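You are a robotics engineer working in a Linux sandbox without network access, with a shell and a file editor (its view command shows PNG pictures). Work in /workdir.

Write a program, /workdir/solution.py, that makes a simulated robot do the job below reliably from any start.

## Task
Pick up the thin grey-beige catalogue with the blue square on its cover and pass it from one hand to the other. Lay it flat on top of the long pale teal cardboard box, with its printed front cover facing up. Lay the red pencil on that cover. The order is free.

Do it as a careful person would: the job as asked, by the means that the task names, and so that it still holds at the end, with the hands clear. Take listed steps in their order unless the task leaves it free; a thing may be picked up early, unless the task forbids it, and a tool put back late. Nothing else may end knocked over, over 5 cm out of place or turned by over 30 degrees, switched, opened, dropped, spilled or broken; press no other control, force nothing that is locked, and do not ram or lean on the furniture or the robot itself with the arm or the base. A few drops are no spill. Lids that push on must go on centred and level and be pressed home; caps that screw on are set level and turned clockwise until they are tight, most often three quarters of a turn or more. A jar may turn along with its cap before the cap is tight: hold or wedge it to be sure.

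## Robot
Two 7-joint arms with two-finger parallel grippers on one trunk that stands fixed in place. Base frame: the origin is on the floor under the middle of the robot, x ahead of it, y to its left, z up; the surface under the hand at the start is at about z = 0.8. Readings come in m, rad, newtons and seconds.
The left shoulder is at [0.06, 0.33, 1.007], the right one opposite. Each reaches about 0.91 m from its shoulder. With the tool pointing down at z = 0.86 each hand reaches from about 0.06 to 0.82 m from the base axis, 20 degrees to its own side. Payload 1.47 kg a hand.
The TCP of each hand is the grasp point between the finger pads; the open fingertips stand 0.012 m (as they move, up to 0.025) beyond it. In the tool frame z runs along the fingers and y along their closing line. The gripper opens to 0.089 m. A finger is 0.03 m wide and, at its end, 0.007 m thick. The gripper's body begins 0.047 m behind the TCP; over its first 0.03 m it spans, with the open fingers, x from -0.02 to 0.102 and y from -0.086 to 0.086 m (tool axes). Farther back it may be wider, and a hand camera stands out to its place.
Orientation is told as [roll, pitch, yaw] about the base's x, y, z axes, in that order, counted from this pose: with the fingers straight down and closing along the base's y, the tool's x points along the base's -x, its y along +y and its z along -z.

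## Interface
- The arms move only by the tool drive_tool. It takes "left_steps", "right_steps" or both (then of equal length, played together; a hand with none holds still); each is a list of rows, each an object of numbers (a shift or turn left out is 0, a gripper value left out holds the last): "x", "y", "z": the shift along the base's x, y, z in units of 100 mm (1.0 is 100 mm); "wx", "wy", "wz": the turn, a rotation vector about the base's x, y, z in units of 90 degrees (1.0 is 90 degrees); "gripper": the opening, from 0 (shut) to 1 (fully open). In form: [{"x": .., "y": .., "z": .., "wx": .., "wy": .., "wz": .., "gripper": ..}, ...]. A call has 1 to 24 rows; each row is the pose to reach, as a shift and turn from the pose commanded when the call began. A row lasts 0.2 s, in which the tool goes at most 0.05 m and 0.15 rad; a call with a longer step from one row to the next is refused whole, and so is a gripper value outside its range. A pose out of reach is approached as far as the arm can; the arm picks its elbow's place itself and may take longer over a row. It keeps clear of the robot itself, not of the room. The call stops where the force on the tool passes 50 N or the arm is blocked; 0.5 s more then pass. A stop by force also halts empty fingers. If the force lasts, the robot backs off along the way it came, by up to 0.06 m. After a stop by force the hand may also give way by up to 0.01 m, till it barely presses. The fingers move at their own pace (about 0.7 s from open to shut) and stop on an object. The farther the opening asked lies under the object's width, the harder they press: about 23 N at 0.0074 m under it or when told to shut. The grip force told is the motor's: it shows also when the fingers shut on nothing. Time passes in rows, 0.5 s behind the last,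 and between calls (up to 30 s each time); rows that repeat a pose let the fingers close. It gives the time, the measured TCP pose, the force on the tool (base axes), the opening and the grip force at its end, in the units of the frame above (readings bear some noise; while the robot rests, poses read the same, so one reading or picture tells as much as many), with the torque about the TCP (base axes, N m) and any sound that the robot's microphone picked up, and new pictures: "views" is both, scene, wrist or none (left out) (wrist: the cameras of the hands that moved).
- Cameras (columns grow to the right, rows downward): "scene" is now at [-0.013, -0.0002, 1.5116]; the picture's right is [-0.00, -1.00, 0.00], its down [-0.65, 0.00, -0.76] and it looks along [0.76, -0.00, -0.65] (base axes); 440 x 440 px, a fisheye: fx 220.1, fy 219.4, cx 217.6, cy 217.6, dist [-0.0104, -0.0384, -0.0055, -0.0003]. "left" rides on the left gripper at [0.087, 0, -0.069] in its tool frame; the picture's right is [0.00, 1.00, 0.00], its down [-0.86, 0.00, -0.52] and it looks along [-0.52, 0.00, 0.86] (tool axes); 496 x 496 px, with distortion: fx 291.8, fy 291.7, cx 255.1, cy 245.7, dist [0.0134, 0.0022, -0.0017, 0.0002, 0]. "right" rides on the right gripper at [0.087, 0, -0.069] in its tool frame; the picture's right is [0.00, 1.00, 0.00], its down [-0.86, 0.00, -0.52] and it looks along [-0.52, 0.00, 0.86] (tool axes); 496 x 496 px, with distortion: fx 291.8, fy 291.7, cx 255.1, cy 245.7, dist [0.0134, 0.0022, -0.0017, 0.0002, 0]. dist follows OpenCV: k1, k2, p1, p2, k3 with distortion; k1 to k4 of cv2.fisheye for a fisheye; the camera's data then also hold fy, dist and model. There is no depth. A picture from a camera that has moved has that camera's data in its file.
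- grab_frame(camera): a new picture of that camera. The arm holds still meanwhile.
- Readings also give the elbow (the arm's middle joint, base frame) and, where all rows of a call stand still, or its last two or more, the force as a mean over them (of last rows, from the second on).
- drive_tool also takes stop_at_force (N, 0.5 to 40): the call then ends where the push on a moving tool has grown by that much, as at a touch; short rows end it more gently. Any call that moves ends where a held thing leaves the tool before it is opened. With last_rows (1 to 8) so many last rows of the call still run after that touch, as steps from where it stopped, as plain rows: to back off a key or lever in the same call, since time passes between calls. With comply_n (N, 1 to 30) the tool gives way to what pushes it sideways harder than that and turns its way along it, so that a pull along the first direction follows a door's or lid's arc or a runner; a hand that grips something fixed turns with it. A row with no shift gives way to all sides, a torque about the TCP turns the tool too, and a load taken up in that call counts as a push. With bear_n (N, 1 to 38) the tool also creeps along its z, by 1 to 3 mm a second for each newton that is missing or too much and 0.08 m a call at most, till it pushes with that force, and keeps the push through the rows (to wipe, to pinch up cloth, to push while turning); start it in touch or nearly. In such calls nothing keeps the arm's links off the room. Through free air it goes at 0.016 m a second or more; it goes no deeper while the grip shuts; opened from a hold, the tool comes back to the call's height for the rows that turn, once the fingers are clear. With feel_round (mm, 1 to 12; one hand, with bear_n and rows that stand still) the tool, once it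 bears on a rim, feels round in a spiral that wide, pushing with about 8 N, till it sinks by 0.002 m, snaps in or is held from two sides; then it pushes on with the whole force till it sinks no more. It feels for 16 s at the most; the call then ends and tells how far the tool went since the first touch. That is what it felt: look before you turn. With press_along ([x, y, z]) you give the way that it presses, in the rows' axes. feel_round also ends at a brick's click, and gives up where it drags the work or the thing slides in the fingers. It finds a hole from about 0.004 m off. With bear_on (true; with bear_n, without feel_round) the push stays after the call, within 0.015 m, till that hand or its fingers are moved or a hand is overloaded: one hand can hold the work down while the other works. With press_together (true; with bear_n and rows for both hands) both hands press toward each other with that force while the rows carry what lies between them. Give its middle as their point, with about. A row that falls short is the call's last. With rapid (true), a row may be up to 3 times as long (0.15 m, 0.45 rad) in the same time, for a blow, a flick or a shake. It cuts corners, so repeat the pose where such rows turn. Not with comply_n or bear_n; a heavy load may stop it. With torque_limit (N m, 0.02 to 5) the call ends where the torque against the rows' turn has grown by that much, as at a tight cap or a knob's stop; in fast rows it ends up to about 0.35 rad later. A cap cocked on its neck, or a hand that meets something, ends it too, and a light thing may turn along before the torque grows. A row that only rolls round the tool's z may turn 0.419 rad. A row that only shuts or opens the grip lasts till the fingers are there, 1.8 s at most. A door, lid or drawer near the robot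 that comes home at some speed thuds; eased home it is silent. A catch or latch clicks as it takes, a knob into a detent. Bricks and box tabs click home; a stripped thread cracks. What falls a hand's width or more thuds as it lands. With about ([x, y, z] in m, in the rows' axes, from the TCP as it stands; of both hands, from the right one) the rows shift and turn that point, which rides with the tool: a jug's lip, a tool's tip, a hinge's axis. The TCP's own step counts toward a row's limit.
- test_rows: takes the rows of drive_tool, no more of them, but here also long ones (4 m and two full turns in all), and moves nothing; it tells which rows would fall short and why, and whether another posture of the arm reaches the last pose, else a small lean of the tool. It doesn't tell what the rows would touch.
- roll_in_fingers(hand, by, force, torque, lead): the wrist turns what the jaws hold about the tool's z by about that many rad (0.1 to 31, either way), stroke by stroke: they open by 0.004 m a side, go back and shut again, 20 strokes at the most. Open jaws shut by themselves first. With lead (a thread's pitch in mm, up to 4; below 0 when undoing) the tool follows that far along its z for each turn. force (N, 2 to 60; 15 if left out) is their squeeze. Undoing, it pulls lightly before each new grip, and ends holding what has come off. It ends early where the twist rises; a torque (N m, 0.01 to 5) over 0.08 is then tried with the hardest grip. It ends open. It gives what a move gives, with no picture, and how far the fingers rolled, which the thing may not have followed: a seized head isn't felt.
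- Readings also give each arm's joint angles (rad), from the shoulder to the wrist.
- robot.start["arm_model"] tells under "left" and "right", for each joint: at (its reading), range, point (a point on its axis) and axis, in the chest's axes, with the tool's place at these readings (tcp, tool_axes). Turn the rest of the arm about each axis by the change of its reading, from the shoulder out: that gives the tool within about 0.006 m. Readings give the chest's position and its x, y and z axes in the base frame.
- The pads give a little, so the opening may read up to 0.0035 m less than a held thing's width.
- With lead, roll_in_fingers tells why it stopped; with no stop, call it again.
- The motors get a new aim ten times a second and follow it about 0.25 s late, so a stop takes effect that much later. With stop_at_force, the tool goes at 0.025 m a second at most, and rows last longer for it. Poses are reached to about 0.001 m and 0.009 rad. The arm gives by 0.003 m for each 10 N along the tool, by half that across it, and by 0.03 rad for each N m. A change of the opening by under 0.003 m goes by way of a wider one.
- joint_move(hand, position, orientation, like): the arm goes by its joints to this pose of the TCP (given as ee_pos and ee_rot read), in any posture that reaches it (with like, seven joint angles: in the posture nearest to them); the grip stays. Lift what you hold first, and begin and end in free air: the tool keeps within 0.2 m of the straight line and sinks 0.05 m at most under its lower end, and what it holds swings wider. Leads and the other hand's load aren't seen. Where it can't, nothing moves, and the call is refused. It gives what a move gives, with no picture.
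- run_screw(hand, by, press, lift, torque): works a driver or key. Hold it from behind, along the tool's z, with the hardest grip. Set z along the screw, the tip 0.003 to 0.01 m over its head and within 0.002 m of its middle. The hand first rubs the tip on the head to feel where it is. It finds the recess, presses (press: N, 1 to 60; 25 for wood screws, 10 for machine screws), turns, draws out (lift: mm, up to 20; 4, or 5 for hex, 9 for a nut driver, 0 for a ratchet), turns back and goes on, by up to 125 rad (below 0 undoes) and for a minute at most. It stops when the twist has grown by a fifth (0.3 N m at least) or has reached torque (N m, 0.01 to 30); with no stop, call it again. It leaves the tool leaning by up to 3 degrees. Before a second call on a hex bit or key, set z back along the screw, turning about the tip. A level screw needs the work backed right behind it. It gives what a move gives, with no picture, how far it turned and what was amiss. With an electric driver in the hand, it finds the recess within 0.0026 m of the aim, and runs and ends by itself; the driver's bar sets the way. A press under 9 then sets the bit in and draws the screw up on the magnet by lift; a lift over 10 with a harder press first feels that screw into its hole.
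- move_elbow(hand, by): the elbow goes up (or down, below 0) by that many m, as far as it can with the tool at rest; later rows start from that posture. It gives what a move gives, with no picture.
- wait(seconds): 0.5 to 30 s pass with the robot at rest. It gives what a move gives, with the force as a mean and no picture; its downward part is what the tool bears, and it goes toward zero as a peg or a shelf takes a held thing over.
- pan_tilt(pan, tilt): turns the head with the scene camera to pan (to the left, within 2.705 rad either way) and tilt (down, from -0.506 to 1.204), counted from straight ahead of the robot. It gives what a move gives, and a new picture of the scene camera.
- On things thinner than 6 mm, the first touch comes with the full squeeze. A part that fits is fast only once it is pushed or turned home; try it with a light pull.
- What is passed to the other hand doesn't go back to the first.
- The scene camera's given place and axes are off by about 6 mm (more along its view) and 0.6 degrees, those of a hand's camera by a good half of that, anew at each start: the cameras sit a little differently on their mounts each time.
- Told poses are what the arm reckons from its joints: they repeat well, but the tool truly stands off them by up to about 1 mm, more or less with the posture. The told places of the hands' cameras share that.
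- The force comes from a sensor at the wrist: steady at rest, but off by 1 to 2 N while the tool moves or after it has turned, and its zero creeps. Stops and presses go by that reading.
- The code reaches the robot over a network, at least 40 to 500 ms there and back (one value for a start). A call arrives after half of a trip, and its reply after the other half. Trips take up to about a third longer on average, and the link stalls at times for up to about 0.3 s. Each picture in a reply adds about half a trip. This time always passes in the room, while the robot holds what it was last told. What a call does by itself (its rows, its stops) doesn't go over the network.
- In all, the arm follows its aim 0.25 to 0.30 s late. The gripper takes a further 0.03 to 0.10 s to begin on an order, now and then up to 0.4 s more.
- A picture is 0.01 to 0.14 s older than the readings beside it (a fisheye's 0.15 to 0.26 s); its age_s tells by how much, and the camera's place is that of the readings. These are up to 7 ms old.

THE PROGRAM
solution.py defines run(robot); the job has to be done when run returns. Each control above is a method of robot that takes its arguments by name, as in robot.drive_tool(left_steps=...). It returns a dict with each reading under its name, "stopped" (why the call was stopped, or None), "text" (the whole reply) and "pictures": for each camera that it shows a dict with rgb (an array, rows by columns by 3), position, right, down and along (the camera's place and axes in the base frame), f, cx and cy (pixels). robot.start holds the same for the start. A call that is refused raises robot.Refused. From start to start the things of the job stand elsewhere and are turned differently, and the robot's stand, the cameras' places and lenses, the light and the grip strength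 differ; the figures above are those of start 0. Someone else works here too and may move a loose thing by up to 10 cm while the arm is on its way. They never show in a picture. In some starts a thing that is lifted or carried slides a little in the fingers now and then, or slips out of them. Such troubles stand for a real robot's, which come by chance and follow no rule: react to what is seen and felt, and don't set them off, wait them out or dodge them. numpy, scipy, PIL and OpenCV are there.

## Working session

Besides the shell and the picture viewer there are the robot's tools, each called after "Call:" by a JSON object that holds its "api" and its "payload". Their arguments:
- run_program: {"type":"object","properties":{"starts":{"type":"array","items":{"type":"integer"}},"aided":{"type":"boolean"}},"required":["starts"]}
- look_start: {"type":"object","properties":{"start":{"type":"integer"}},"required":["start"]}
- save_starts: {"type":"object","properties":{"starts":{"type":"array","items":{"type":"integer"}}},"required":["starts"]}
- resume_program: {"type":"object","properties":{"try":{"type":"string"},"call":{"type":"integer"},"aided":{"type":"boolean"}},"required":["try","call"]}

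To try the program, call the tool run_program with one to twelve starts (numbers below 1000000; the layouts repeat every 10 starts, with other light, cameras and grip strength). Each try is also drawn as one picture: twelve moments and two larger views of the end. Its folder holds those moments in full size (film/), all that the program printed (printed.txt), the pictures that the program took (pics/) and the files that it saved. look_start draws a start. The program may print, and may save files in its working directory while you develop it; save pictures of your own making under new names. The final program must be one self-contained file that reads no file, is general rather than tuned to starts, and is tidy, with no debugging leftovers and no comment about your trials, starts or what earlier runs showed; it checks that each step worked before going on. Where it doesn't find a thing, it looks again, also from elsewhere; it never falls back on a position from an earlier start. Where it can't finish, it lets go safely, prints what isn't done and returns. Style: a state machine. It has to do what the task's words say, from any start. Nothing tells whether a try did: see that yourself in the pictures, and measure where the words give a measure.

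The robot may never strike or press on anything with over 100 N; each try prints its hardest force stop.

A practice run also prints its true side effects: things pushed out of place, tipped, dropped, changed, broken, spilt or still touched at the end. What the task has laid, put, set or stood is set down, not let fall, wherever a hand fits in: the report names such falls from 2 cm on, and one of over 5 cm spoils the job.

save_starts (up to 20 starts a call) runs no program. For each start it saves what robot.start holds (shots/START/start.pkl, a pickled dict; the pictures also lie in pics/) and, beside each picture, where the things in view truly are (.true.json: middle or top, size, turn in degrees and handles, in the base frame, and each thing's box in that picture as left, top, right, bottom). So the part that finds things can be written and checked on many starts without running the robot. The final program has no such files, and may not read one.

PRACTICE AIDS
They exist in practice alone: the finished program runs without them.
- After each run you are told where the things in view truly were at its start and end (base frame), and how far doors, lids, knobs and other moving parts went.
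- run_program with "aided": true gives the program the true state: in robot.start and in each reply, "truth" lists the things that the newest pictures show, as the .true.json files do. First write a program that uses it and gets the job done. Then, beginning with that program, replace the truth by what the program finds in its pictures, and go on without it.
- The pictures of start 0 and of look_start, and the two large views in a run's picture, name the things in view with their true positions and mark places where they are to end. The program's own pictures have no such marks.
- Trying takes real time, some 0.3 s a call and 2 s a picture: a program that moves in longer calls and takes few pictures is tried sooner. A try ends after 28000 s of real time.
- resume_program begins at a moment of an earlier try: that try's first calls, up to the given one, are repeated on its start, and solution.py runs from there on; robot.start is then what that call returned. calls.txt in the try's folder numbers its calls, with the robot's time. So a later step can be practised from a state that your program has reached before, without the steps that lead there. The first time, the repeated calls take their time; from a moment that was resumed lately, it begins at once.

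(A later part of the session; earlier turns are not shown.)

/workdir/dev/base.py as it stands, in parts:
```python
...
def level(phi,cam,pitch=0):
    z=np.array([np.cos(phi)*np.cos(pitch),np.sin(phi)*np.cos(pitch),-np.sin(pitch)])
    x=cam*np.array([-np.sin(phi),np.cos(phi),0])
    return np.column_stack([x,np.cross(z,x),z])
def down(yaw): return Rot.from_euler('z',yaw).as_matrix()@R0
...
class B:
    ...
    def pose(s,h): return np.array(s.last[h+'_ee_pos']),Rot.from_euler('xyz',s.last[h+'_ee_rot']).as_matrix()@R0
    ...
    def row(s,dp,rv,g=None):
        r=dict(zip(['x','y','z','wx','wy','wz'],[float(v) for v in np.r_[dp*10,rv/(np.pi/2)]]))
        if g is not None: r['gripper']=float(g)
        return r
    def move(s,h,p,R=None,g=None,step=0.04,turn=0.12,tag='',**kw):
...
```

View /workdir/runs/011_start4/film.png

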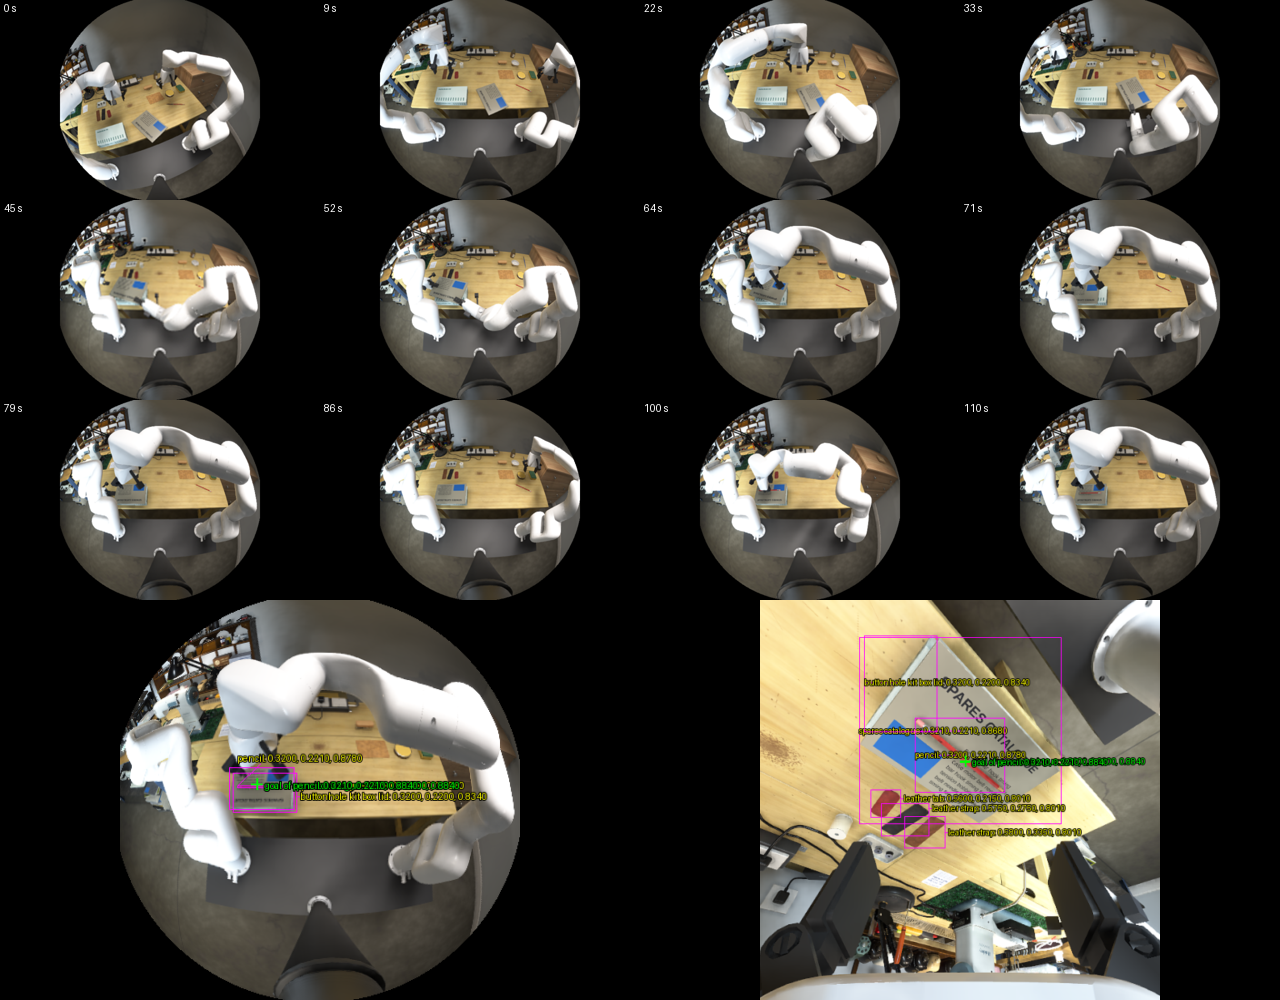

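```bash
cd /workdir; cut -c1-200 runs/011_start4/log.txt | grep -v TEXT | head -120; ls runs/011_start4
```

```text
   #0 TRUE catalogue [0.317, -0.095, 0.805] 23 t0 box lid [0.32, 0.22, 0.834] -90 t0 pencil [0.419, -0.388, 0.804] 64 t0
   # -- start
   #1 t2 R p[0.3303, -0.4197, 1.0799] r[0.0, -0.0, -0.0] q[0.84, -0.98, -0.65, 2.25, -0.54, 1.74, -2.8] F[-0.3, 0.3, 0.3] T[-0.03, -0.04, 0.0] w0.0888 
   #2 t5 L p[0.3304, 0.42, 1.0799] r[0.0, 0.0, 0.0] q[0.55, -0.83, -0.54, 2.27, -0.39, 1.62, -3.0] F[-0.2, 0.0, -0.1] T[-0.01, -0.03, -0.01] w0.0888 
   # -- head
   #4 t9 L p[0.3505, 0.2204, 1.0849] r[0.0, 0.26, 0.0] q[0.91, -0.41, -0.48, 2.02, -0.07, 1.72, -2.66] F[-0.1, 0.2, 0.2] T[-0.04, -0.03, 0.0] w0.0888 
   # -- box
   #5 t12 R p[0.3999, -0.1493, 1.0504] r[-0.0, 0.0, -0.0] q[1.17, -0.39, -0.56, 2.12, -0.21, 1.36, -2.46] F[0.1, 0.0, -0.1] T[-0.01, 0.01, 0.0] w0.0888 
   #6 t16 R p[0.2197, -0.1097, 0.9001] r[-1.57, 0.0, 1.57] q[1.49, 0.1, 0.47, 2.85, -1.2, 1.69, -1.75] F[2.0, -0.6, 0.8] T[0.02, 0.11, 0.1] w0.0356 
   #7 t18 L p[0.3776, 0.005, 1.056] r[0.01, 0.26, 0.0] q[1.02, 0.09, -0.33, 1.67, 0.19, 1.6, -2.47] F[0.3, -0.2, 0.5] T[0.01, 0.03, -0.02] w0.0888 
   # -- eye
   #8 t19 L p[0.3776, 0.0059, 1.0557] r[0.0, 0.26, 0.0] q[1.02, 0.08, -0.33, 1.67, 0.19, 1.59, -2.47] F[0.0, -0.1, -0.1] T[0.0, 0.0, -0.02] w0.0888 
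   # -- eye2
grasp (np.float64(0.29975576910421026), np.float64(0.17453292519943295), array([ 0.195, -0.076]), np.float64(0.04), np.float64(-0.04)) 10.0
   #10 t20 R p[0.1408, -0.0859, 0.8698] r[-1.5, 0.0, 1.75] q[1.62, 0.24, 0.61, 2.76, -1.11, 1.71, -1.68] F[2.4, 0.4, 0.2] T[0.01, 0.06, 0.04] w0.0356 
   #11 t22 R p[0.1413, -0.0856, 0.8088] r[-1.5, 0.0, 1.74] q[1.73, 0.53, 0.45, 2.65, -1.19, 1.71, -1.49] F[2.4, 0.0, 0.8] T[-0.01, 0.14, 0.11] w0.0356 
   #12 t22 L p[0.3776, 0.006, 1.0557] r[0.0, 0.26, 0.0] q[1.02, 0.08, -0.33, 1.67, 0.19, 1.59, -2.47] F[-0.1, 0.0, 0.3] T[0.01, -0.04, -0.02] w0.0888 
   #12 t22 R p[0.1414, -0.0859, 0.8089] r[-1.5, 0.0, 1.75] q[1.73, 0.53, 0.45, 2.66, -1.19, 1.71, -1.49] F[2.2, 0.0, 0.5] T[0.0, 0.09, 0.09] w0.0356 
   # -- pre
   #13 t25 R p[0.1955, -0.0759, 0.8089] r[-1.5, 0.0, 1.74] q[1.62, 0.49, 0.36, 2.72, -1.37, 1.66, -1.5] F[0.0, -0.2, 0.2] T[0.0, 0.03, 0.02] w0.0356 
   #14 t27 L p[0.3776, 0.0059, 1.0557] r[0.0, 0.26, 0.0] q[1.02, 0.08, -0.33, 1.67, 0.19, 1.59, -2.47] F[0.2, 0.0, 0.0] T[-0.01, 0.01, -0.01] w0.0888 
   #14 t27 R p[0.1957, -0.0762, 0.8096] r[-1.52, 0.0, 1.75] q[1.63, 0.51, 0.35, 2.71, -1.37, 1.68, -1.49] F[0.1, 0.0, 0.8] T[0.06, -0.63, -0.01] w0.0120 
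   #14 TRUE catalogue [0.317, -0.095, 0.807] 23 t1
   # -- closed
   #15 t30 L p[0.4203, 0.3596, 1.12] r[-0.0, 0.0, -0.0] q[0.79, -0.5, -0.63, 1.96, -0.28, 1.59, -2.94] F[0.2, -0.1, 0.0] T[0.0, 0.03, -0.01] w0.0888 
   #16 t32 R p[0.1959, -0.076, 0.85] r[-1.57, -0.0, 1.75] q[1.63, 0.36, 0.39, 2.77, -1.33, 1.71, -1.57] F[0.3, -0.4, -3.0] T[0.07, 0.38, 0.05] w0.0108 
   #16 TRUE catalogue [0.318, -0.094, 0.849] 23 t1
   # -- lift
H [0.32 0.22] beta psi phr gam [13. 73. 60.  0.]
   #17 t33 R p[0.1954, -0.0761, 0.8953] r[-1.57, -0.0, 1.75] q[1.61, 0.12, 0.44, 2.85, -1.28, 1.67, -1.74] F[0.1, -0.1, -3.2] T[0.06, 0.37, 0.05] w0.0108 
   #17 TRUE catalogue [0.317, -0.094, 0.894] 23 t1
   # -- up
   #18 t36 R p[0.2273, 0.1383, 0.935] r[-1.57, 0.01, 2.62] q[1.23, 0.01, 0.13, 2.75, -2.8, 1.2, -1.71] F[0.5, -0.2, -2.1] T[-0.35, 0.33, 0.07] w0.0112 
   #18 TRUE catalogue [0.32, 0.22, 0.934] 73 t1
   # -- H
   #19 t38 L p[0.3858, 0.2686, 1.1404] r[0.0, 0.26, -0.0] q[0.86, -0.29, -0.57, 1.76, -0.08, 1.88, -2.83] F[0.0, 0.0, 0.6] T[0.01, -0.01, 0.01] w0.0888 
   #19 TRUE catalogue [0.319, 0.219, 0.934] 73 t1
   # -- eyeH
   #20 t41 L p[0.4204, 0.3794, 1.0996] r[-0.0, 0.0, 1.22] q[0.54, -0.46, -0.52, 2.03, -0.22, 1.51, -1.84] F[0.1, 0.1, 0.3] T[-0.02, 0.01, -0.01] w0.0888 
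   #20 TRUE catalogue [0.319, 0.22, 0.934] 73 t1
   #21 t45 L p[0.374, 0.3964, 0.9836] r[1.57, -0.0, 2.84] q[0.01, 0.68, -0.88, 1.85, 0.82, 2.49, -1.43] F[0.2, 0.1, 0.8] T[0.11, -0.04, -0.04] w0.0888 
   #22 t47 L p[0.3681, 0.3774, 0.9342] r[1.57, -0.0, 2.84] q[0.05, 0.75, -0.85, 1.92, 0.84, 2.4, -1.51] F[0.3, 0.3, 0.6] T[0.11, -0.03, -0.06] w0.0488 
   #22 TRUE catalogue [0.32, 0.219, 0.934] 73 t1
   # -- preL
   #23 t50 L p[0.3496, 0.3211, 0.9339] r[1.57, -0.0, 2.84] q[0.21, 0.62, -0.89, 2.13, 0.87, 2.3, -1.48] F[-0.1, 0.0, 0.1] T[0.01, 0.0, 0.03] w0.0488 
   # -- inL
   #24 t52 L p[0.3496, 0.3204, 0.9338] r[1.57, 0.0, 2.84] q[0.21, 0.62, -0.89, 2.13, 0.88, 2.3, -1.48] F[0.3, 0.4, 0.2] T[0.01, -0.08, -0.02] w0.0112 
   #24 TRUE catalogue [0.32, 0.219, 0.935] 73 t1
   # -- both
   #25 t53 R p[0.2273, 0.1379, 0.935] r[-1.57, -0.0, 2.62] q[1.23, 0.01, 0.14, 2.75, -2.8, 1.2, -1.7] F[0.5, -0.4, 0.5] T[-0.08, 0.04, 0.09] w0.0448 
   #25 TRUE catalogue [0.32, 0.22, 0.931] 73 t1
   # -- Ropen
   #26 t54 R p[0.1927, 0.0766, 0.9349] r[-1.57, -0.0, 2.62] q[1.28, -0.19, 0.2, 2.97, -2.68, 1.23, -1.69] F[0.7, -0.2, 0.6] T[-0.08, 0.05, 0.09] w0.0448 
   # -- Rback
   #27 t57 R p[0.3006, -0.0203, 0.9801] r[-1.57, 0.0, 1.83] q[1.33, -0.28, 0.18, 2.88, -1.83, 1.37, -2.07] F[0.0, -0.2, -0.1] T[0.0, -0.01, 0.03] w0.0448 
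   #28 t61 R p[0.4203, -0.1498, 1.1204] r[0.0, -0.0, 0.01] q[1.19, -0.3, -0.59, 1.85, -0.17, 1.54, -2.53] F[-2.7, -0.6, -0.4] T[0.07, -0.38, -0.02] w0.0448 
   #29 t64 R p[0.2575, 0.1575, 1.11] r[0.0, -0.21, 0.79] q[1.48, 0.01, -0.26, 1.67, -0.09, 1.27, -2.69] F[-1.3, -0.3, 0.3] T[0.02, -0.17, -0.05] w0.0884 
   # -- eyeR
   #30 t66 L p[0.3195, 0.3798, 0.9196] r[1.56, -0.0, 3.14] q[0.05, 0.64, -0.99, 2.25, 0.87, 2.27, -1.57] F[-0.5, -0.2, -0.5] T[0.26, 0.0, 0.07] w0.0108 
   #30 TRUE catalogue [0.32, 0.275, 0.917] 90 t1
   # -- over
   #31 t67 L p[0.3198, 0.3804, 0.8846] r[1.56, -0.0, 3.14] q[0.01, 0.74, -0.93, 2.22, 0.9, 2.25, -1.64] F[-0.5, -0.2, 0.1] T[0.35, 0.0, 0.08] w0.0108 
   #31 TRUE catalogue [0.32, 0.275, 0.882] 90 t1
   #32 t68 R p[0.2574, 0.1569, 1.1097] r[0.0, -0.21, 0.79] q[1.48, 0.01, -0.26, 1.68, -0.09, 1.27, -2.69] F[-1.3, -0.4, 0.2] T[0.05, -0.18, -0.04] w0.0884 
   #32 TRUE catalogue [0.32, 0.275, 0.883] 90 t1
   # -- low
   #33 t71 L p[0.3199, 0.3804, 0.8683] r[1.58, 0.0, 3.14] q[-0.04, 0.8, -0.87, 2.2, 0.91, 2.24, -1.67] F[0.1, -0.2, 0.4] T[0.0, 0.01, -0.04] w0.0108 STOP stopped in row 11 (left hand): the force on th
   #33 TRUE catalogue [0.321, 0.275, 0.868] 90 t0
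   # -- touch
   #34 t72 L p[0.3199, 0.3804, 0.8684] r[1.57, 0.0, 3.14] q[-0.03, 0.79, -0.88, 2.2, 0.91, 2.24, -1.67] F[0.1, 0.0, -0.2] T[-0.01, 0.01, -0.01] w0.0224 
   # -- rel
   #35 t73 L p[0.3191, 0.4401, 0.8683] r[1.57, 0.0, 3.14] q[-0.19, 0.89, -0.86, 2.01, 0.85, 2.32, -1.69] F[-0.1, -0.1, 0.0] T[0.01, 0.02, 0.01] w0.0224 
   #36 t74 L p[0.319, 0.4399, 0.8683] r[1.57, 0.0, 3.14] q[-0.19, 0.89, -0.86, 2.01, 0.85, 2.32, -1.69] F[0.0, 0.0, 0.1] T[0.03, 0.02, 0.0] w0.0000 
   #36 t74 R p[0.2574, 0.1569, 1.1097] r[0.0, -0.21, 0.79] q[1.48, 0.01, -0.26, 1.68, -0.09, 1.27, -2.69] F[-1.8, -0.3, 0.0] T[0.03, -0.24, -0.06] w0.0884 
   # -- back
   #37 t75 L p[0.319, 0.4397, 0.8748] r[1.48, 0.0, -3.13] q[-0.13, 0.81, -0.92, 2.06, 0.85, 2.26, -1.66] F[-0.1, 0.2, 0.5] T[0.06, 0.02, 0.0] w0.0000 
   #38 t79 L p[0.3197, 0.3654, 0.8754] r[1.48, 0.0, -3.13] q[0.08, 0.67, -0.96, 2.3, 0.93, 2.14, -1.61] F[0.2, 1.6, 0.8] T[-0.02, 0.02, -0.01] w0.0000 
   #38 TRUE catalogue [0.321, 0.221, 0.868] 90 t0
   # -- pushed
   #39 t80 L p[0.3196, 0.4246, 0.8743] r[1.48, 0.0, -3.14] q[-0.08, 0.79, -0.94, 2.12, 0.86, 2.23, -1.65] F[0.2, 0.1, 0.0] T[0.0, -0.01, -0.01] w0.0000 
   #40 t81 R p[0.2574, 0.157, 1.1097] r[0.0, -0.21, 0.79] q[1.48, 0.01, -0.26, 1.68, -0.09, 1.27, -2.69] F[-1.4, -0.4, 0.0] T[0.03, -0.19, -0.05] w0.0884 
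   # -- pushed
   #41 t83 L p[0.3199, 0.4643, 0.9952] r[1.47, 0.0, -3.14] q[-0.07, 0.59, -1.1, 1.98, 0.77, 2.44, -1.47] F[0.5, 0.1, 0.3] T[0.03, 0.01, -0.04] w0.0000 
   #42 t86 R p[0.4553, -0.3886, 0.9949] r[0.01, 0.27, 0.01] q[1.39, -0.26, -1.4, 1.96, -0.24, 1.51, -3.07] F[-2.8, 0.0, -0.8] T[0.0, -0.37, -0.03] w0.0884 
   # -- eyeP
   #43 t91 R p[0.419, -0.3876, 0.8999] r[-0.0, 0.0, -2.03] q[0.63, -0.37, -0.77, 2.51, -0.32, 0.93, -1.02] F[-4.4, 0.7, -2.1] T[-0.1, -0.64, -0.04] w0.0396 
   # -- overP
   #44 t92 R p[0.4187, -0.388, 0.8402] r[-0.01, 0.0, -2.03] q[0.68, -0.2, -0.86, 2.59, -0.24, 0.7, -1.1] F[-4.9, 0.3, -2.5] T[-0.04, -0.72, -0.04] w0.0396 
   #45 t93 R p[0.4191, -0.3885, 0.8262] r[-0.0, 0.0, -2.02] q[0.7, -0.15, -0.88, 2.61, -0.19, 0.64, -1.14] F[0.1, 0.1, 0.0] T[-0.02, 0.01, 0.0] w0.0396 
   #46 t95 R p[0.419, -0.3886, 0.8262] r[-0.0, 0.0, -2.03] q[0.7, -0.15, -0.88, 2.61, -0.19, 0.64, -1.14] F[0.2, 0.2, 0.3] T[-0.04, 0.01, -0.01] w0.0072 
   #46 TRUE pencil [0.419, -0.388, 0.804] 64 t3
   # -- gripP
   #47 t96 R p[0.4185, -0.3879, 0.9397] r[-0.0, 0.0, -2.03] q[0.63, -0.44, -0.73, 2.44, -0.33, 1.06, -1.0] F[0.4, 0.0, -0.5] T[-0.01, 0.05, 0.0] w0.0072 
   #47 TRUE pencil [0.419, -0.387, 0.917] 64 t4
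   # -- liftP
   #48 t100 R p[0.3221, 0.2205, 0.9396] r[0.0, 0.0, -1.57] q[1.2, 0.5, -0.09, 1.45, 0.05, 1.2, -0.47] F[0.9, 0.2, 0.2] T[-0.03, 0.1, 0.0] w0.0072 
   #48 TRUE pencil [0.321, 0.221, 0.918] 90 t4
   # -- carP
   #49 t101 R p[0.3211, 0.2203, 0.9102] r[-0.0, 0.0, -1.57] q[1.19, 0.52, -0.08, 1.5, 0.05, 1.12, -0.47] F[0.6, -0.1, 0.0] T[0.01, 0.08, 0.01] w0.0072 
   #49 TRUE pencil [0.32, 0.221, 0.888] 90 t4
   #50 t103 R p[0.3213, 0.221, 0.8998] r[-0.0, 0.0, -1.57] q[1.19, 0.53, -0.08, 1.51, 0.05, 1.1, -0.47] F[0.1, 0.1, 0.5] T[-0.01, 0.02, -0.01] w0.0072 STOP stopped in row 7 (right hand): the force on 
   #50 TRUE pencil [0.321, 0.221, 0.878] 90 t4
   #51 t104 R p[0.3213, 0.221, 0.8997] r[-0.0, 0.0, -1.57] q[1.19, 0.53, -0.08, 1.51, 0.05, 1.1, -0.47] F[0.2, 0.1, 0.1] T[-0.01, 0.03, -0.01] w0.0268 
   #51 TRUE pencil [0.32, 0.221, 0.878] 90 t0
   # -- relP
   #52 t106 R p[0.3206, 0.2204, 0.98] r[-0.0, 0.0, -1.57] q[1.18, 0.48, -0.07, 1.36, 0.04, 1.3, -0.46] F[-0.3, 0.4, 0.0] T[-0.06, -0.04, 0.0] w0.0272 
   #53 t110 R p[0.2575, 0.1573, 1.1092] r[0.0, -0.21, 0.78] q[1.03, 0.01, 0.2, 1.69, -0.09, 1.26, -2.68] F[3.1, -0.6, 1.9] T[0.04, 0.51, 0.08] w0.0888 
   # -- end
calls.txt
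film
film.png
log.txt
pics
printed.txt
recs.pkl
solution.py
```

```bash
cd /workdir; for s in 2 6 8 1; do echo == $s; cut -c1-220 runs/011_start$s/log.txt | head -40; done; head -30 runs/011_start2/calls.txt | cut -c1-200; ls -la runs/011_start*/recs.pkl
```

```text
== 2
   #0 TRUE catalogue [0.322, -0.074, 0.805] 179 t0 box lid [0.32, 0.22, 0.834] -90 t0 pencil [0.401, -0.226, 0.804] -26 t0
   # -- start
   #1 t3 R p[0.3307, -0.4197, 1.0799] r[0.0, -0.0, -0.0] q[1.01, -1.1, -0.69, 2.23, -0.63, 1.83, -2.68] F[0.0, 0.1, -0.1] T[0.0, -0.02, -0.01] w0.0888 
   #2 t6 L p[0.3307, 0.4193, 1.0801] r[0.0, 0.0, 0.0] q[0.66, -0.88, -0.59, 2.26, -0.44, 1.66, -2.93] F[-0.3, 0.5, 0.1] T[-0.07, -0.05, -0.01] w0.0888 
   # -- head
   #4 t10 L p[0.3506, 0.2213, 1.0846] r[0.0, 0.26, 0.0] q[0.96, -0.42, -0.52, 2.02, -0.08, 1.72, -2.64] F[-0.1, 0.9, 0.1] T[-0.12, -0.01, 0.05] w0.0888 
   # -- box
   #5 t13 R p[0.4, -0.1509, 1.0498] r[0.0, -0.0, -0.0] q[1.44, -0.48, -0.77, 2.12, -0.33, 1.39, -2.35] F[-0.1, 0.4, 0.2] T[-0.06, -0.02, 0.01] w0.0888 
   #6 t17 R p[0.2198, -0.1101, 0.8998] r[-1.57, -0.0, 1.57] q[1.74, 0.1, 0.23, 2.85, -1.19, 1.67, -1.75] F[-0.3, 0.5, -0.2] T[-0.01, -0.07, 0.06] w0.0356 
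   #7 t19 L p[0.3825, 0.0274, 1.0556] r[0.0, 0.26, 0.0] q[1.06, 0.05, -0.41, 1.71, 0.18, 1.6, -2.51] F[-0.1, 1.1, 0.5] T[-0.16, -0.04, 0.06] w0.0888 
   # -- eye
   #8 t21 L p[0.3825, 0.0262, 1.0558] r[0.0, 0.26, -0.0] q[1.06, 0.05, -0.41, 1.71, 0.18, 1.59, -2.51] F[-0.2, 0.4, 0.6] T[-0.07, -0.06, 0.03] w0.0888 
   # -- eye2
grasp (np.float64(0.16659942815845136), np.float64(0.08726646259971647), array([ 0.198, -0.095]), np.float64(0.019999999999999983), np.float64(0.010000000000000009)) 5.0
   #10 t23 R p[0.1643, -0.0981, 0.8699] r[-1.51, 0.0, 1.65] q[1.82, 0.2, 0.34, 2.77, -1.08, 1.65, -1.7] F[-0.4, -0.2, -0.3] T[-0.01, -0.07, 0.12] w0.0356 
   #11 t25 R p[0.1637, -0.0977, 0.8091] r[-1.51, -0.0, 1.65] q[1.96, 0.48, 0.17, 2.67, -1.12, 1.57, -1.53] F[-0.1, -0.5, 0.0] T[0.0, -0.02, 0.17] w0.0356 
   #11 TRUE catalogue [0.372, -0.091, 0.805] 179 t0
   #12 t25 L p[0.3825, 0.0263, 1.0557] r[0.0, 0.26, -0.0] q[1.06, 0.05, -0.41, 1.71, 0.18, 1.59, -2.51] F[-0.3, 0.4, 0.1] T[-0.06, -0.05, 0.03] w0.0888 
   #12 t25 R p[0.1636, -0.0984, 0.8092] r[-1.5, 0.0, 1.66] q[1.96, 0.48, 0.17, 2.68, -1.12, 1.57, -1.53] F[0.0, -0.2, -0.3] T[0.01, -0.08, 0.13] w0.0356 
   # -- pre
   #13 t28 R p[0.1625, -0.0968, 0.8703] r[-1.5, -0.0, 1.66] q[1.94, 0.19, 0.22, 2.77, -1.07, 1.62, -1.71] F[0.5, -0.4, -0.2] T[0.0, -0.05, 0.16] w0.0356 
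   #14 t28 L p[0.3825, 0.0263, 1.0557] r[0.0, 0.26, -0.0] q[1.06, 0.05, -0.41, 1.71, 0.18, 1.59, -2.51] F[-0.2, 0.6, 0.0] T[-0.09, -0.04, 0.03] w0.0888 
   # -- eye2
NO GRASP every row is in reach
== 6
   #0 TRUE catalogue [0.304, -0.055, 0.805] 0 t0 box lid [0.32, 0.22, 0.834] -90 t0 pencil [0.307, -0.246, 0.804] -51 t0
   # -- start
   #1 t2 R p[0.3301, -0.4198, 1.0803] r[0.0, -0.0, -0.0] q[1.0, -1.09, -0.69, 2.23, -0.62, 1.83, -2.69] F[0.2, -0.1, 0.0] T[0.03, 0.02, 0.0] w0.0888 
   #2 t5 L p[0.33, 0.4198, 1.08] r[0.0, -0.0, 0.0] q[0.79, -0.95, -0.64, 2.25, -0.52, 1.71, -2.84] F[0.0, 0.1, -0.3] T[-0.01, -0.01, 0.01] w0.0888 
   # -- head
   #4 t8 L p[0.3507, 0.2184, 1.0847] r[0.01, 0.26, 0.0] q[1.04, -0.43, -0.57, 2.02, -0.1, 1.72, -2.6] F[0.9, 0.2, 0.5] T[-0.02, 0.1, 0.01] w0.0888 
   # -- box
   #5 t11 R p[0.4003, -0.1501, 1.0499] r[-0.0, 0.0, -0.0] q[1.43, -0.47, -0.76, 2.11, -0.33, 1.4, -2.35] F[0.4, 0.1, 0.6] T[-0.02, 0.04, -0.01] w0.0888 
   #6 t15 R p[0.2192, -0.1096, 0.8997] r[-1.57, 0.0, 1.57] q[1.7, 0.09, 0.27, 2.85, -1.19, 1.67, -1.75] F[0.4, -0.3, 0.0] T[0.0, -0.01, 0.04] w0.0356 
   #7 t18 L p[0.3643, 0.0454, 1.0554] r[0.0, 0.26, 0.0] q[1.15, -0.05, -0.48, 1.81, 0.14, 1.57, -2.48] F[0.7, -0.2, -0.1] T[0.03, 0.1, 0.01] w0.0888 
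   # -- eye
   #8 t19 L p[0.3643, 0.0455, 1.0555] r[0.0, 0.26, 0.0] q[1.15, -0.05, -0.48, 1.81, 0.14, 1.57, -2.48] F[0.6, -0.2, -0.2] T[0.04, 0.09, 0.0] w0.0888 
   # -- eye2
grasp (np.float64(0.34603736598404533), np.float64(0.17453292519943295), array([ 0.198, -0.074]), np.float64(0.038), np.float64(6.938893903907228e-18)) 10.0
   #10 t20 R p[0.1456, -0.0831, 0.8703] r[-1.5, -0.0, 1.75] q[1.81, 0.21, 0.41, 2.77, -1.11, 1.66, -1.7] F[0.5, -0.2, 0.2] T[-0.01, 0.01, 0.05] w0.0356 
   #11 t22 R p[0.1468, -0.0832, 0.8088] r[-1.5, -0.0, 1.74] q[1.87, 0.5, 0.3, 2.67, -1.18, 1.64, -1.51] F[-0.3, -0.2, 0.7] T[-0.02, 0.09, 0.01] w0.0356 
   #11 TRUE catalogue [0.399, -0.049, 0.805] -2 t0
   #12 t23 L p[0.3643, 0.0455, 1.0555] r[0.0, 0.26, 0.0] q[1.15, -0.05, -0.48, 1.81, 0.14, 1.57, -2.48] F[0.5, 0.2, 0.0] T[-0.03, 0.06, 0.02] w0.0888 
   #12 t23 R p[0.1468, -0.0832, 0.8092] r[-1.5, -0.0, 1.75] q[1.87, 0.5, 0.3, 2.67, -1.18, 1.63, -1.51] F[0.1, -0.1, 0.4] T[-0.01, 0.04, 0.02] w0.0356 
   # -- pre
   #13 t24 R p[0.1462, -0.0831, 0.8707] r[-1.5, -0.0, 1.75] q[1.84, 0.2, 0.37, 2.77, -1.11, 1.65, -1.7] F[0.4, -0.2, 0.6] T[-0.01, 0.06, 0.04] w0.0356 
   #14 t25 L p[0.3643, 0.0454, 1.0555] r[0.0, 0.26, 0.0] q[1.15, -0.05, -0.48, 1.81, 0.14, 1.57, -2.48] F[0.8, -0.1, -0.1] T[0.02, 0.1, 0.01] w0.0888 
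   # -- eye2
NO GRASP every row is in reach
== 8
   #0 TRUE catalogue [0.305, -0.092, 0.805] 109 t0 box lid [0.32, 0.22, 0.834] -90 t0 pencil [0.364, -0.281, 0.804] -175 t0
   # -- start
   #1 t2 R p[0.3296, -0.4204, 1.0796] r[0.0, 0.0, -0.0] q[1.14, -1.19, -0.7, 2.22, -0.69, 1.92, -2.58] F[0.3, 0.5, 0.0] T[-0.06, 0.05, 0.0] w0.0888 
   #2 t4 L p[0.3299, 0.4199, 1.0796] r[-0.0, -0.0, 0.0] q[0.74, -0.92, -0.62, 2.26, -0.48, 1.69, -2.88] F[0.1, -0.1, 0.2] T[0.01, 0.02, 0.0] w0.0888 
   # -- head
   #4 t8 L p[0.3503, 0.2196, 1.0852] r[0.0, 0.26, 0.0] q[0.97, -0.42, -0.52, 2.02, -0.08, 1.72, -2.63] F[0.5, 0.5, -0.2] T[-0.07, 0.06, 0.02] w0.0888 
   # -- box
   #5 t10 R p[0.4002, -0.1498, 1.0492] r[-0.0, 0.0, -0.0] q[1.66, -0.59, -0.9, 2.1, -0.45, 1.45, -2.23] F[0.4, 0.2, 0.1] T[-0.03, 0.05, 0.0] w0.0888 
   #6 t14 R p[0.2197, -0.1102, 0.8995] r[-1.57, -0.0, 1.57] q[1.93, 0.09, 0.04, 2.85, -1.18, 1.66, -1.75] F[0.8, -0.1, 1.0] T[0.01, 0.15, 0.01] w0.0357 
   #7 t16 L p[0.3654, 0.0075, 1.0562] r[0.0, 0.26, 0.0] q[1.09, 0.04, -0.38, 1.72, 0.18, 1.58, -2.45] F[0.6, 0.0, 0.2] T[-0.01, 0.07, 0.0] w0.0888 
   # -- eye
   #8 t17 L p[0.3653, 0.008, 1.0561] r[0.0, 0.26, 0.0] q[1.09, 0.04, -0.38, 1.72, 0.18, 1.58, -2.45] F[0.4, 0.4, -0.2] T[-0.06, 0.05, 0.02] w0.0888 
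   # -- eye2
grasp (np.float64(0.11593899332550037), np.float64(0.17453292519943295), array([ 0.197, -0.07 ]), np.float64(0.013999999999999978), np.float64(-0.04)) 10.0
   #27 t21 R p[0.1687, -0.0755, 0.8695] r[-1.51, 0.0, 1.74] q[2.0, 0.19, 0.13, 2.79, -1.19, 1.59, -1.72] F[0.6, -0.1, 0.9] T[-0.02, 0.14, 0.03] w0.0357 
   #28 t23 R p[0.1687, -0.0756, 0.8088] r[-1.51, 0.0, 1.74] q[2.03, 0.47, 0.08, 2.69, -1.22, 1.53, -1.54] F[0.3, 0.6, 1.0] T[-0.02, 0.15, -0.09] w0.0357 
   #29 t24 L p[0.3653, 0.0081, 1.0561] r[0.0, 0.26, 0.0] q[1.09, 0.04, -0.38, 1.72, 0.18, 1.58, -2.45] F[0.1, 0.3, -0.6] T[-0.05, 0.02, 0.01] w0.0888 
   #29 t24 R p[0.1689, -0.0758, 0.8087] r[-1.5, 0.0, 1.74] q[2.03, 0.47, 0.08, 2.69, -1.22, 1.53, -1.54] F[0.7, 0.2, 1.0] T[-0.02, 0.17, -0.02] w0.0357 
   # -- pre
   #30 t26 R p[0.1975, -0.0704, 0.8089] r[-1.5, 0.0, 1.74] q[1.97, 0.46, 0.02, 2.71, -1.32, 1.51, -1.53] F[-0.2, 0.2, 0.1] T[0.0, 0.02, -0.03] w0.0357 
   #31 t27 L p[0.3653, 0.008, 1.0561] r[0.0, 0.26, 0.0] q[1.09, 0.04, -0.38, 1.72, 0.18, 1.58, -2.45] F[0.5, 0.1, -0.2] T[-0.02, 0.06, 0.0] w0.0888 
   #31 t27 R p[0.1974, -0.0704, 0.809] r[-1.51, 0.0, 1.74] q[1.98, 0.47, 0.02, 2.71, -1.32, 1.51, -1.53] F[-0.2, 0.1, -0.4] T[-0.03, -0.31, 0.01] w0.0115 
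   #31 TRUE catalogue [0.305, -0.092, 0.807] 109 t1
   # -- closed
   #32 t30 L p[0.4199, 0.3607, 1.1199] r[-0.01, 0.0, -0.0] q[0.88, -0.54, -0.69, 1.96, -0.33, 1.61, -2.89] F[0.3, 0.0, 0.3] T[-0.01, 0.04, 0.0] w0.0888 
   #33 t31 R p[0.1969, -0.0704, 0.8497] r[-1.56, 0.0, 1.75] q[1.98, 0.34, 0.04, 2.76, -1.29, 1.59, -1.61] F[0.0, -0.1, -3.4] T[0.07, 0.33, 0.01] w0.0111 
   #33 TRUE catalogue [0.305, -0.091, 0.847] 110 t1
   # -- lift
H [0.4  0.08] beta psi phr gam [100. 109.   9.   0.]
   #34 t33 R p[0.1976, -0.0706, 0.8948] r[-1.57, 0.0, 1.74] q[1.98, 0.12, 0.06, 2.83, -1.28, 1.63, -1.75] F[0.4, -0.4, -3.6] T[0.07, 0.31, 0.06] w0.0111 
   #34 TRUE catalogue [0.306, -0.091, 0.893] 110 t1
   # -- up
   #35 t35 R p[0.2925, 0.1025, 0.9349] r[-1.57, -0.0, 1.74] q[1.76, 0.29, -0.19, 2.38, -1.68, 1.45, -2.03] F[-0.4, -0.1, -3.3] T[0.07, 0.34, 0.02] w0.0111 
   #35 TRUE catalogue [0.403, 0.082, 0.932] 109 t2
   # -- H
   #36 t37 L p[0.4662, 0.1295, 1.1409] r[0.0, 0.26, 0.0] q[0.96, 0.22, -0.68, 1.29, 0.22, 1.93, -2.81] F[0.1, 0.0, 0.0] T[0.0, 0.0, 0.0] w0.0888 
   #36 TRUE catalogue [0.403, 0.081, 0.932] 109 t2
   # -- eyeH
   #37 t40 L p[0.4196, 0.3799, 1.0999] r[-0.0, -0.0, 1.23] q[0.72, -0.51, -0.63, 2.03, -0.3, 1.54, -1.76] F[-0.6, -0.1, 2.1] T[0.04, -0.1, -0.01] w0.0888 
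   #38 t45 L p[0.3425, 0.2569, 0.9819] r[1.58, -0.0, -2.81] q[0.32, -0.47, -1.04, 2.87, 1.08, 1.42, -0.94] F[0.3, 0.3, 0.4] T[0.09, -0.01, -0.06] w0.0888 
== 1
   #0 TRUE catalogue [0.346, -0.174, 0.805] 86 t0 box lid [0.37, 0.17, 0.834] -90 t0 pencil [0.465, -0.448, 0.804] -92 t0
   # -- start
   #1 t1 R p[0.3296, -0.4197, 1.0801] r[0.0, -0.0, 0.0] q[-0.99, -0.76, 0.43, 2.28, 0.29, 1.57, 2.48] F[0.1, -0.1, 0.4] T[0.02, 0.02, 0.01] w0.0888 
   #2 t5 L p[0.3307, 0.4188, 1.0807] r[-0.0, 0.0, 0.0] q[0.45, -0.79, -0.48, 2.27, -0.34, 1.59, -3.06] F[0.2, -0.1, -0.2] T[0.02, 0.04, -0.01] w0.0888 
   # -- head
   #4 t9 L p[0.4007, 0.1691, 1.0847] r[0.0, 0.26, -0.0] q[0.84, -0.15, -0.42, 1.82, 0.04, 1.7, -2.71] F[0.3, 0.0, 0.1] T[0.0, 0.04, 0.0] w0.0888 
   # -- box
   #5 t12 R p[0.3996, -0.1506, 1.0499] r[-0.0, 0.0, -0.0] q[-1.05, -0.94, 0.99, 2.06, 0.75, 1.68, 2.94] F[-0.1, -0.5, 0.3] T[0.05, -0.01, 0.0] w0.0888 
   #6 t15 R p[0.2804, -0.1238, 0.95] r[-1.08, -0.3, 1.08] q[0.16, -1.74, 1.51, 2.84, 0.7, 1.0, 2.89] F[0.0, -0.6, -0.2] T[0.02, 0.0, 0.05] w0.0356 
   #6 TEXT right hand out of reach, approached as far as the arm can: row 13 (row 13: the arm would meet the robot's body; short by 0.013 m and 0.122 rad)
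SHORT ["right hand out of reach, approached as far as the arm can: row 13 (row 13: the arm would meet the robot's body; short by 0.013 m and 0.122 rad)"]
Traceback (most recent call last):
  File "solution.py", line 215, in run
    try: _inner_run(rec)
         ~~~~~~~~~~^^^^^
  File "solution.py", line 109, in run
    b.move('right',[0.22,-0.11,0.9],level(0,-1),g=0.4)
    ~~~~~~^^^^^^^^^^^^^^^^^^^^^^^^^^^^^^^^^^^^^^^^^^^^
  File "solution.py", line 33, in move
    print('SHORT',[l for l in s.last['text'].split('\n') if 'reach' in l]); s.cmd[h]=s.pose(h); raise SystemExit
                                                                                                ^^^^^^^^^^^^^^^^
SystemExit
1 2.6 s drive_tool
2 5.8 s drive_tool
3 7.0 s pan_tilt
4 9.7 s drive_tool
5 12.9 s drive_tool
6 17.2 s drive_tool
7 18.8 s drive_tool
8 20.6 s drive_tool
9 21.0 s test_rows
10 22.8 s drive_tool
11 24.6 s drive_tool
12 25.4 s drive_tool
13 27.5 s drive_tool
14 28.4 s drive_tool
-rw-r--r-- 1 agent agent 0 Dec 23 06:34 runs/011_start1/recs.pkl
-rw-r--r-- 1 agent agent 0 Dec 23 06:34 runs/011_start2/recs.pkl
-rw-r--r-- 1 agent agent 0 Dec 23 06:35 runs/011_start3/recs.pkl
-rw-r--r-- 1 agent agent 0 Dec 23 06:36 runs/011_start4/recs.pkl
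-rw-r--r-- 1 agent agent 0 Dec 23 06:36 runs/011_start5/recs.pkl
-rw-r--r-- 1 agent agent 0 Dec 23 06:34 runs/011_start6/recs.pkl
-rw-r--r-- 1 agent agent 0 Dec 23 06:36 runs/011_start7/recs.pkl
-rw-r--r-- 1 agent agent 0 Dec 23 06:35 runs/011_start8/recs.pkl
-rw-r--r-- 1 agent agent 0 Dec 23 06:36 runs/011_start9/recs.pkl
```

```bash
cd /workdir; cat > dev/e.py <<'EOF'
D=np.radians
def tr(b,key):
    for t in b.last['truth']:
        if t['name'].endswith(key): return np.array(t['centre']),D(t['yaw']),t['tilt']
def run(robot):
    b=B(robot); c,yaw,_=tr(b,'catalogue')
    b.move('left',[0.36,0.38,1.1],down(0))
    b.move('right',[0.22,-0.11,0.9],level(0,-1))
    b.move('right',[0.40,-0.15,1.05],down(0),g=1,views='scene')
    b.move('right',np.r_[c[:2],0.86],views='both')
    b.move('right',np.r_[c[:2],0.81],step=0.004,stop_at_force=3,views='scene')
    for n in (8,):
        b.last=robot.drive_tool(right_steps=[b.row(np.array([-0.08,0,0])*max(0,i-3)/16,np.array([0,0,0.]),None) for i in range(20)],bear_n=n,views='both')
        print(b.last['text'])
    b.last=robot.drive_tool(right_steps=[b.row(np.array([0,-0.02,0])*max(0,i-1)/12,np.array([0,0,D(20)])*max(0,i-1)/12,None) for i in range(14)],bear_n=8,views='both')
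    b.cmd['right']=b.pose('right')
    b.move('right',b.cmd['right'][0]+[0,0,0.1],views='both')
EOF
cat dev/base.py dev/e.py dev/rec.py > solution.py
```

```text
(no output)
```

Call:
{"api": "resume_program", "payload": {"try": "011_start2", "call": 14, "aided": true}}

```text
start 2: the program ran to its end; ended at 52 s after 8 calls; force stops 0; side effects: catalogue was dragged, not carried; picture: runs/012_start2/film.png
truly, at the start (base frame, m): spares catalogue middle [0.322, -0.074, 0.805], turned 179.0 degrees; buttonhole kit box lid middle [0.32, 0.22, 0.834], turned -90.0 degrees; pencil middle [0.401, -0.226, 0.804], turned -26.0 degrees; leather tab middle [0.56, 0.215, 0.801], turned -83.0 degrees; leather strap middle [0.575, 0.275, 0.801], turned -95.0 degrees; heavy thread spool middle [0.67, 0.175, 0.822], turned -90.0 degrees; leather panel middle [0.57, -0.25, 0.801], turned -87.0 degrees; leather strap middle [0.58, 0.335, 0.801], turned -86.0 degrees; empty bobbin middle [0.71, 0.258, 0.809], turned -90.0 degrees; leather wax tin middle [0.56, -0.4, 0.811], turned -90.0 degrees; empty bobbin middle [0.71, 0.29, 0.809], turned -90.0 degrees; bobbin tray middle [0.71, 0.29, 0.806], turned -94.0 degrees; nail brush middle [0.72, -0.23, 0.817], turned -85.0 degrees; dip dish middle [0.72, -0.37, 0.815], turned -90.0 degrees
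truly, at the end (base frame, m): spares catalogue middle [0.307, -0.089, 0.805], turned -179.0 degrees; buttonhole kit box lid middle [0.32, 0.22, 0.834], turned -90.0 degrees; pencil middle [0.401, -0.226, 0.804], turned -26.0 degrees; buttonhole kit box middle [0.32, 0.22, 0.829], turned -90.0 degrees; leather panel middle [0.57, -0.25, 0.801], turned -87.0 degrees; leather strap middle [0.58, 0.335, 0.801], turned -86.0 degrees; leather strap middle [0.575, 0.275, 0.801], turned -95.0 degrees; leather tab middle [0.56, 0.215, 0.801], turned -83.0 degrees
chest position: [0.0001, 0.0001, 1.0069]
chest axes: [[1.0, 0.0, -0.0001], [0.0, 1.0, 0.0], [0.0001, 0.0, 1.0]]
head pan, tilt: [-0.002, 1.1] cpu 0
```

```bash
cd /workdir; d=$(ls -d runs/* | tail -1); echo $d; cut -c1-250 $d/log.txt
```

```text
runs/012_start2
   #0 TRUE catalogue [0.372, -0.091, 0.805] 179 t0 box lid [0.32, 0.22, 0.834] -90 t0 pencil [0.401, -0.226, 0.804] -26 t0
   #1 t32 L p[0.3606, 0.3789, 1.1001] r[0.0, 0.0, -0.0] q[0.79, -0.77, -0.59, 2.16, -0.4, 1.66, -2.84] F[-0.4, 0.4, -0.2] T[-0.07, -0.06, 0.0] w0.0888 
   #2 t33 R p[0.2205, -0.1103, 0.8998] r[-1.57, 0.0, 1.57] q[1.83, 0.09, 0.14, 2.85, -1.19, 1.66, -1.76] F[0.1, -0.2, 0.2] T[-0.03, -0.01, 0.13] w0.0356 
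   #3 t37 R p[0.4002, -0.1503, 1.0497] r[0.0, -0.0, 0.0] q[1.55, -0.54, -0.84, 2.11, -0.39, 1.42, -2.29] F[-0.3, 0.1, 0.3] T[-0.01, -0.07, 0.0] w0.0884 
   #4 t39 R p[0.372, -0.0921, 0.8597] r[-0.0, 0.0, 0.0] q[1.75, -0.19, -1.09, 2.47, -0.25, 0.78, -2.3] F[0.2, -0.3, 0.3] T[0.03, 0.01, 0.01] w0.0884 
   #5 t42 R p[0.3723, -0.0914, 0.8235] r[0.0, -0.0, 0.0] q[1.81, -0.01, -1.16, 2.51, -0.02, 0.63, -2.48] F[0.2, -0.7, 2.0] T[0.02, 0.05, 0.02] w0.0884 STOP stopped in row 11 (right hand): the force on the tool changed by as much as was asked; the com
   #6 t47 R p[0.2954, -0.0895, 0.8235] r[0.01, -0.01, 0.0] q[1.67, -0.29, -0.92, 2.7, -0.38, 0.65, -2.06] F[4.6, -0.5, 7.9] T[-0.04, 0.05, 0.03] w0.0892 
   #6 TRUE catalogue [0.307, -0.089, 0.805] -179 t0
clock: 46.9
left_ee_pos: [0.3605, 0.3787, 1.1002]
left_ee_rot: [0.0, 0.002, -0.002]
left_contact_force: [0.0, 0.6, 0.0]
left_ft_torque: [-0.1, -0.01, 0.0]
left_gripper_width: 0.0888
left_grasp_force: 0.2
left_joint angles: [0.789, -0.77, -0.593, 2.157, -0.4, 1.655, -2.84]
left_elbow: [-0.041, 0.4729, 1.2478]
right_ee_pos: [0.2954, -0.0895, 0.8235]
right_ee_rot: [0.005, -0.005, 0.002]
right_contact_force: [4.6, -0.5, 7.9]
right_ft_torque: [-0.04, 0.05, 0.03]
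right_gripper_width: 0.0892
right_grasp_force: 1.7
right_joint angles: [1.669, -0.29, -0.918, 2.698, -0.382, 0.649, -2.065]
right_elbow: [0.107, -0.379, 1.297]
right joints allow a turn about the tool's z of: [5.411, -1.571]
chest position: [0.0001, 0.0001, 1.0069]
chest axes: [[1.0, 0.0, -0.0001], [0.0, 1.0, 0.0], [0.0001, 0.0, 1.0]]
head pan, tilt: [-0.002, 1.1]
   #7 t50 R p[0.2944, -0.1086, 0.823] r[0.01, -0.0, 0.34] q[1.65, -0.38, -0.96, 2.74, -0.48, 0.68, -2.38] F[1.4, 3.1, 7.6] T[0.17, 0.16, -0.19] w0.0896 
   #8 t52 R p[0.2915, -0.1114, 0.9186] r[0.0, 0.0, 0.35] q[1.55, -0.63, -0.74, 2.61, -0.47, 1.08, -2.34] F[0.4, -0.4, 0.1] T[0.08, 0.05, -0.02] w0.0884 
```

```bash
cd /workdir; cat > dev/e.py <<'EOF'
D=np.radians
def tr(b,key):
    for t in b.last['truth']:
        if t['name'].endswith(key): return np.array(t['centre']),D(t['yaw']),t['tilt']
def run(robot):
    b=B(robot); c,yaw,_=tr(b,'catalogue')
    def drag(d,a,n,k=12):
        b.last=robot.drive_tool(right_steps=[b.row(np.array([d[0],d[1],0])*max(0,i-3)/k,np.array([0,0,D(a)])*max(0,i-3)/k,None) for i in range(k+4)],bear_n=n)
        b.cmd['right']=b.pose('right')
    drag((-0.05,0),0,16)
    drag((0,0.03),0,16)
    drag((0,0),20,16)
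    drag((0.05,-0.03),-20,16)
    drag((-0.05,0),20,24)
    drag((0.05,0),-20,24,6)
    b.move('right',b.cmd['right'][0]+[0,0,0.03],g=0)
    b.move('right',b.cmd['right'][0]-[0,0,0.04],step=0.004,stop_at_force=3)
    drag((-0.05,0),0,8)
    drag((0.05,0),0,16)
    b.move('right',b.cmd['right'][0]+[0,0,0.1],views='both')
EOF
cat dev/base.py dev/e.py dev/rec.py > solution.py
```

```text
(no output)
```

Call:
{"api": "resume_program", "payload": {"try": "012_start2", "call": 19, "aided": true}}

```text
start 2: the program ran to its end; ended at 75 s after 11 calls; force stops 0; side effects: catalogue was dragged, not carried; picture: runs/013_start2/film.png
truly, at the start (base frame, m): spares catalogue middle [0.322, -0.074, 0.805], turned 179.0 degrees; buttonhole kit box lid middle [0.32, 0.22, 0.834], turned -90.0 degrees; pencil middle [0.401, -0.226, 0.804], turned -26.0 degrees; leather tab middle [0.56, 0.215, 0.801], turned -83.0 degrees; leather strap middle [0.575, 0.275, 0.801], turned -95.0 degrees; heavy thread spool middle [0.67, 0.175, 0.822], turned -90.0 degrees; leather panel middle [0.57, -0.25, 0.801], turned -87.0 degrees; leather strap middle [0.58, 0.335, 0.801], turned -86.0 degrees; empty bobbin middle [0.71, 0.258, 0.809], turned -90.0 degrees; leather wax tin middle [0.56, -0.4, 0.811], turned -90.0 degrees; empty bobbin middle [0.71, 0.29, 0.809], turned -90.0 degrees; bobbin tray middle [0.71, 0.29, 0.806], turned -94.0 degrees; nail brush middle [0.72, -0.23, 0.817], turned -85.0 degrees; dip dish middle [0.72, -0.37, 0.815], turned -90.0 degrees
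truly, at the end (base frame, m): spares catalogue middle [0.371, -0.079, 0.805], turned 171.0 degrees; buttonhole kit box lid middle [0.32, 0.22, 0.834], turned -90.0 degrees; pencil middle [0.401, -0.226, 0.804], turned -26.0 degrees; leather panel middle [0.57, -0.25, 0.801], turned -87.0 degrees; leather tab middle [0.56, 0.215, 0.801], turned -83.0 degrees; leather wax tin middle [0.56, -0.4, 0.811], turned -90.0 degrees; leather strap middle [0.58, 0.335, 0.801], turned -86.0 degrees; nail brush middle [0.72, -0.23, 0.817], turned -85.0 degrees; leather strap middle [0.575, 0.275, 0.801], turned -95.0 degrees; heavy thread spool middle [0.67, 0.175, 0.822], turned -90.0 degrees
 cpu 0
```

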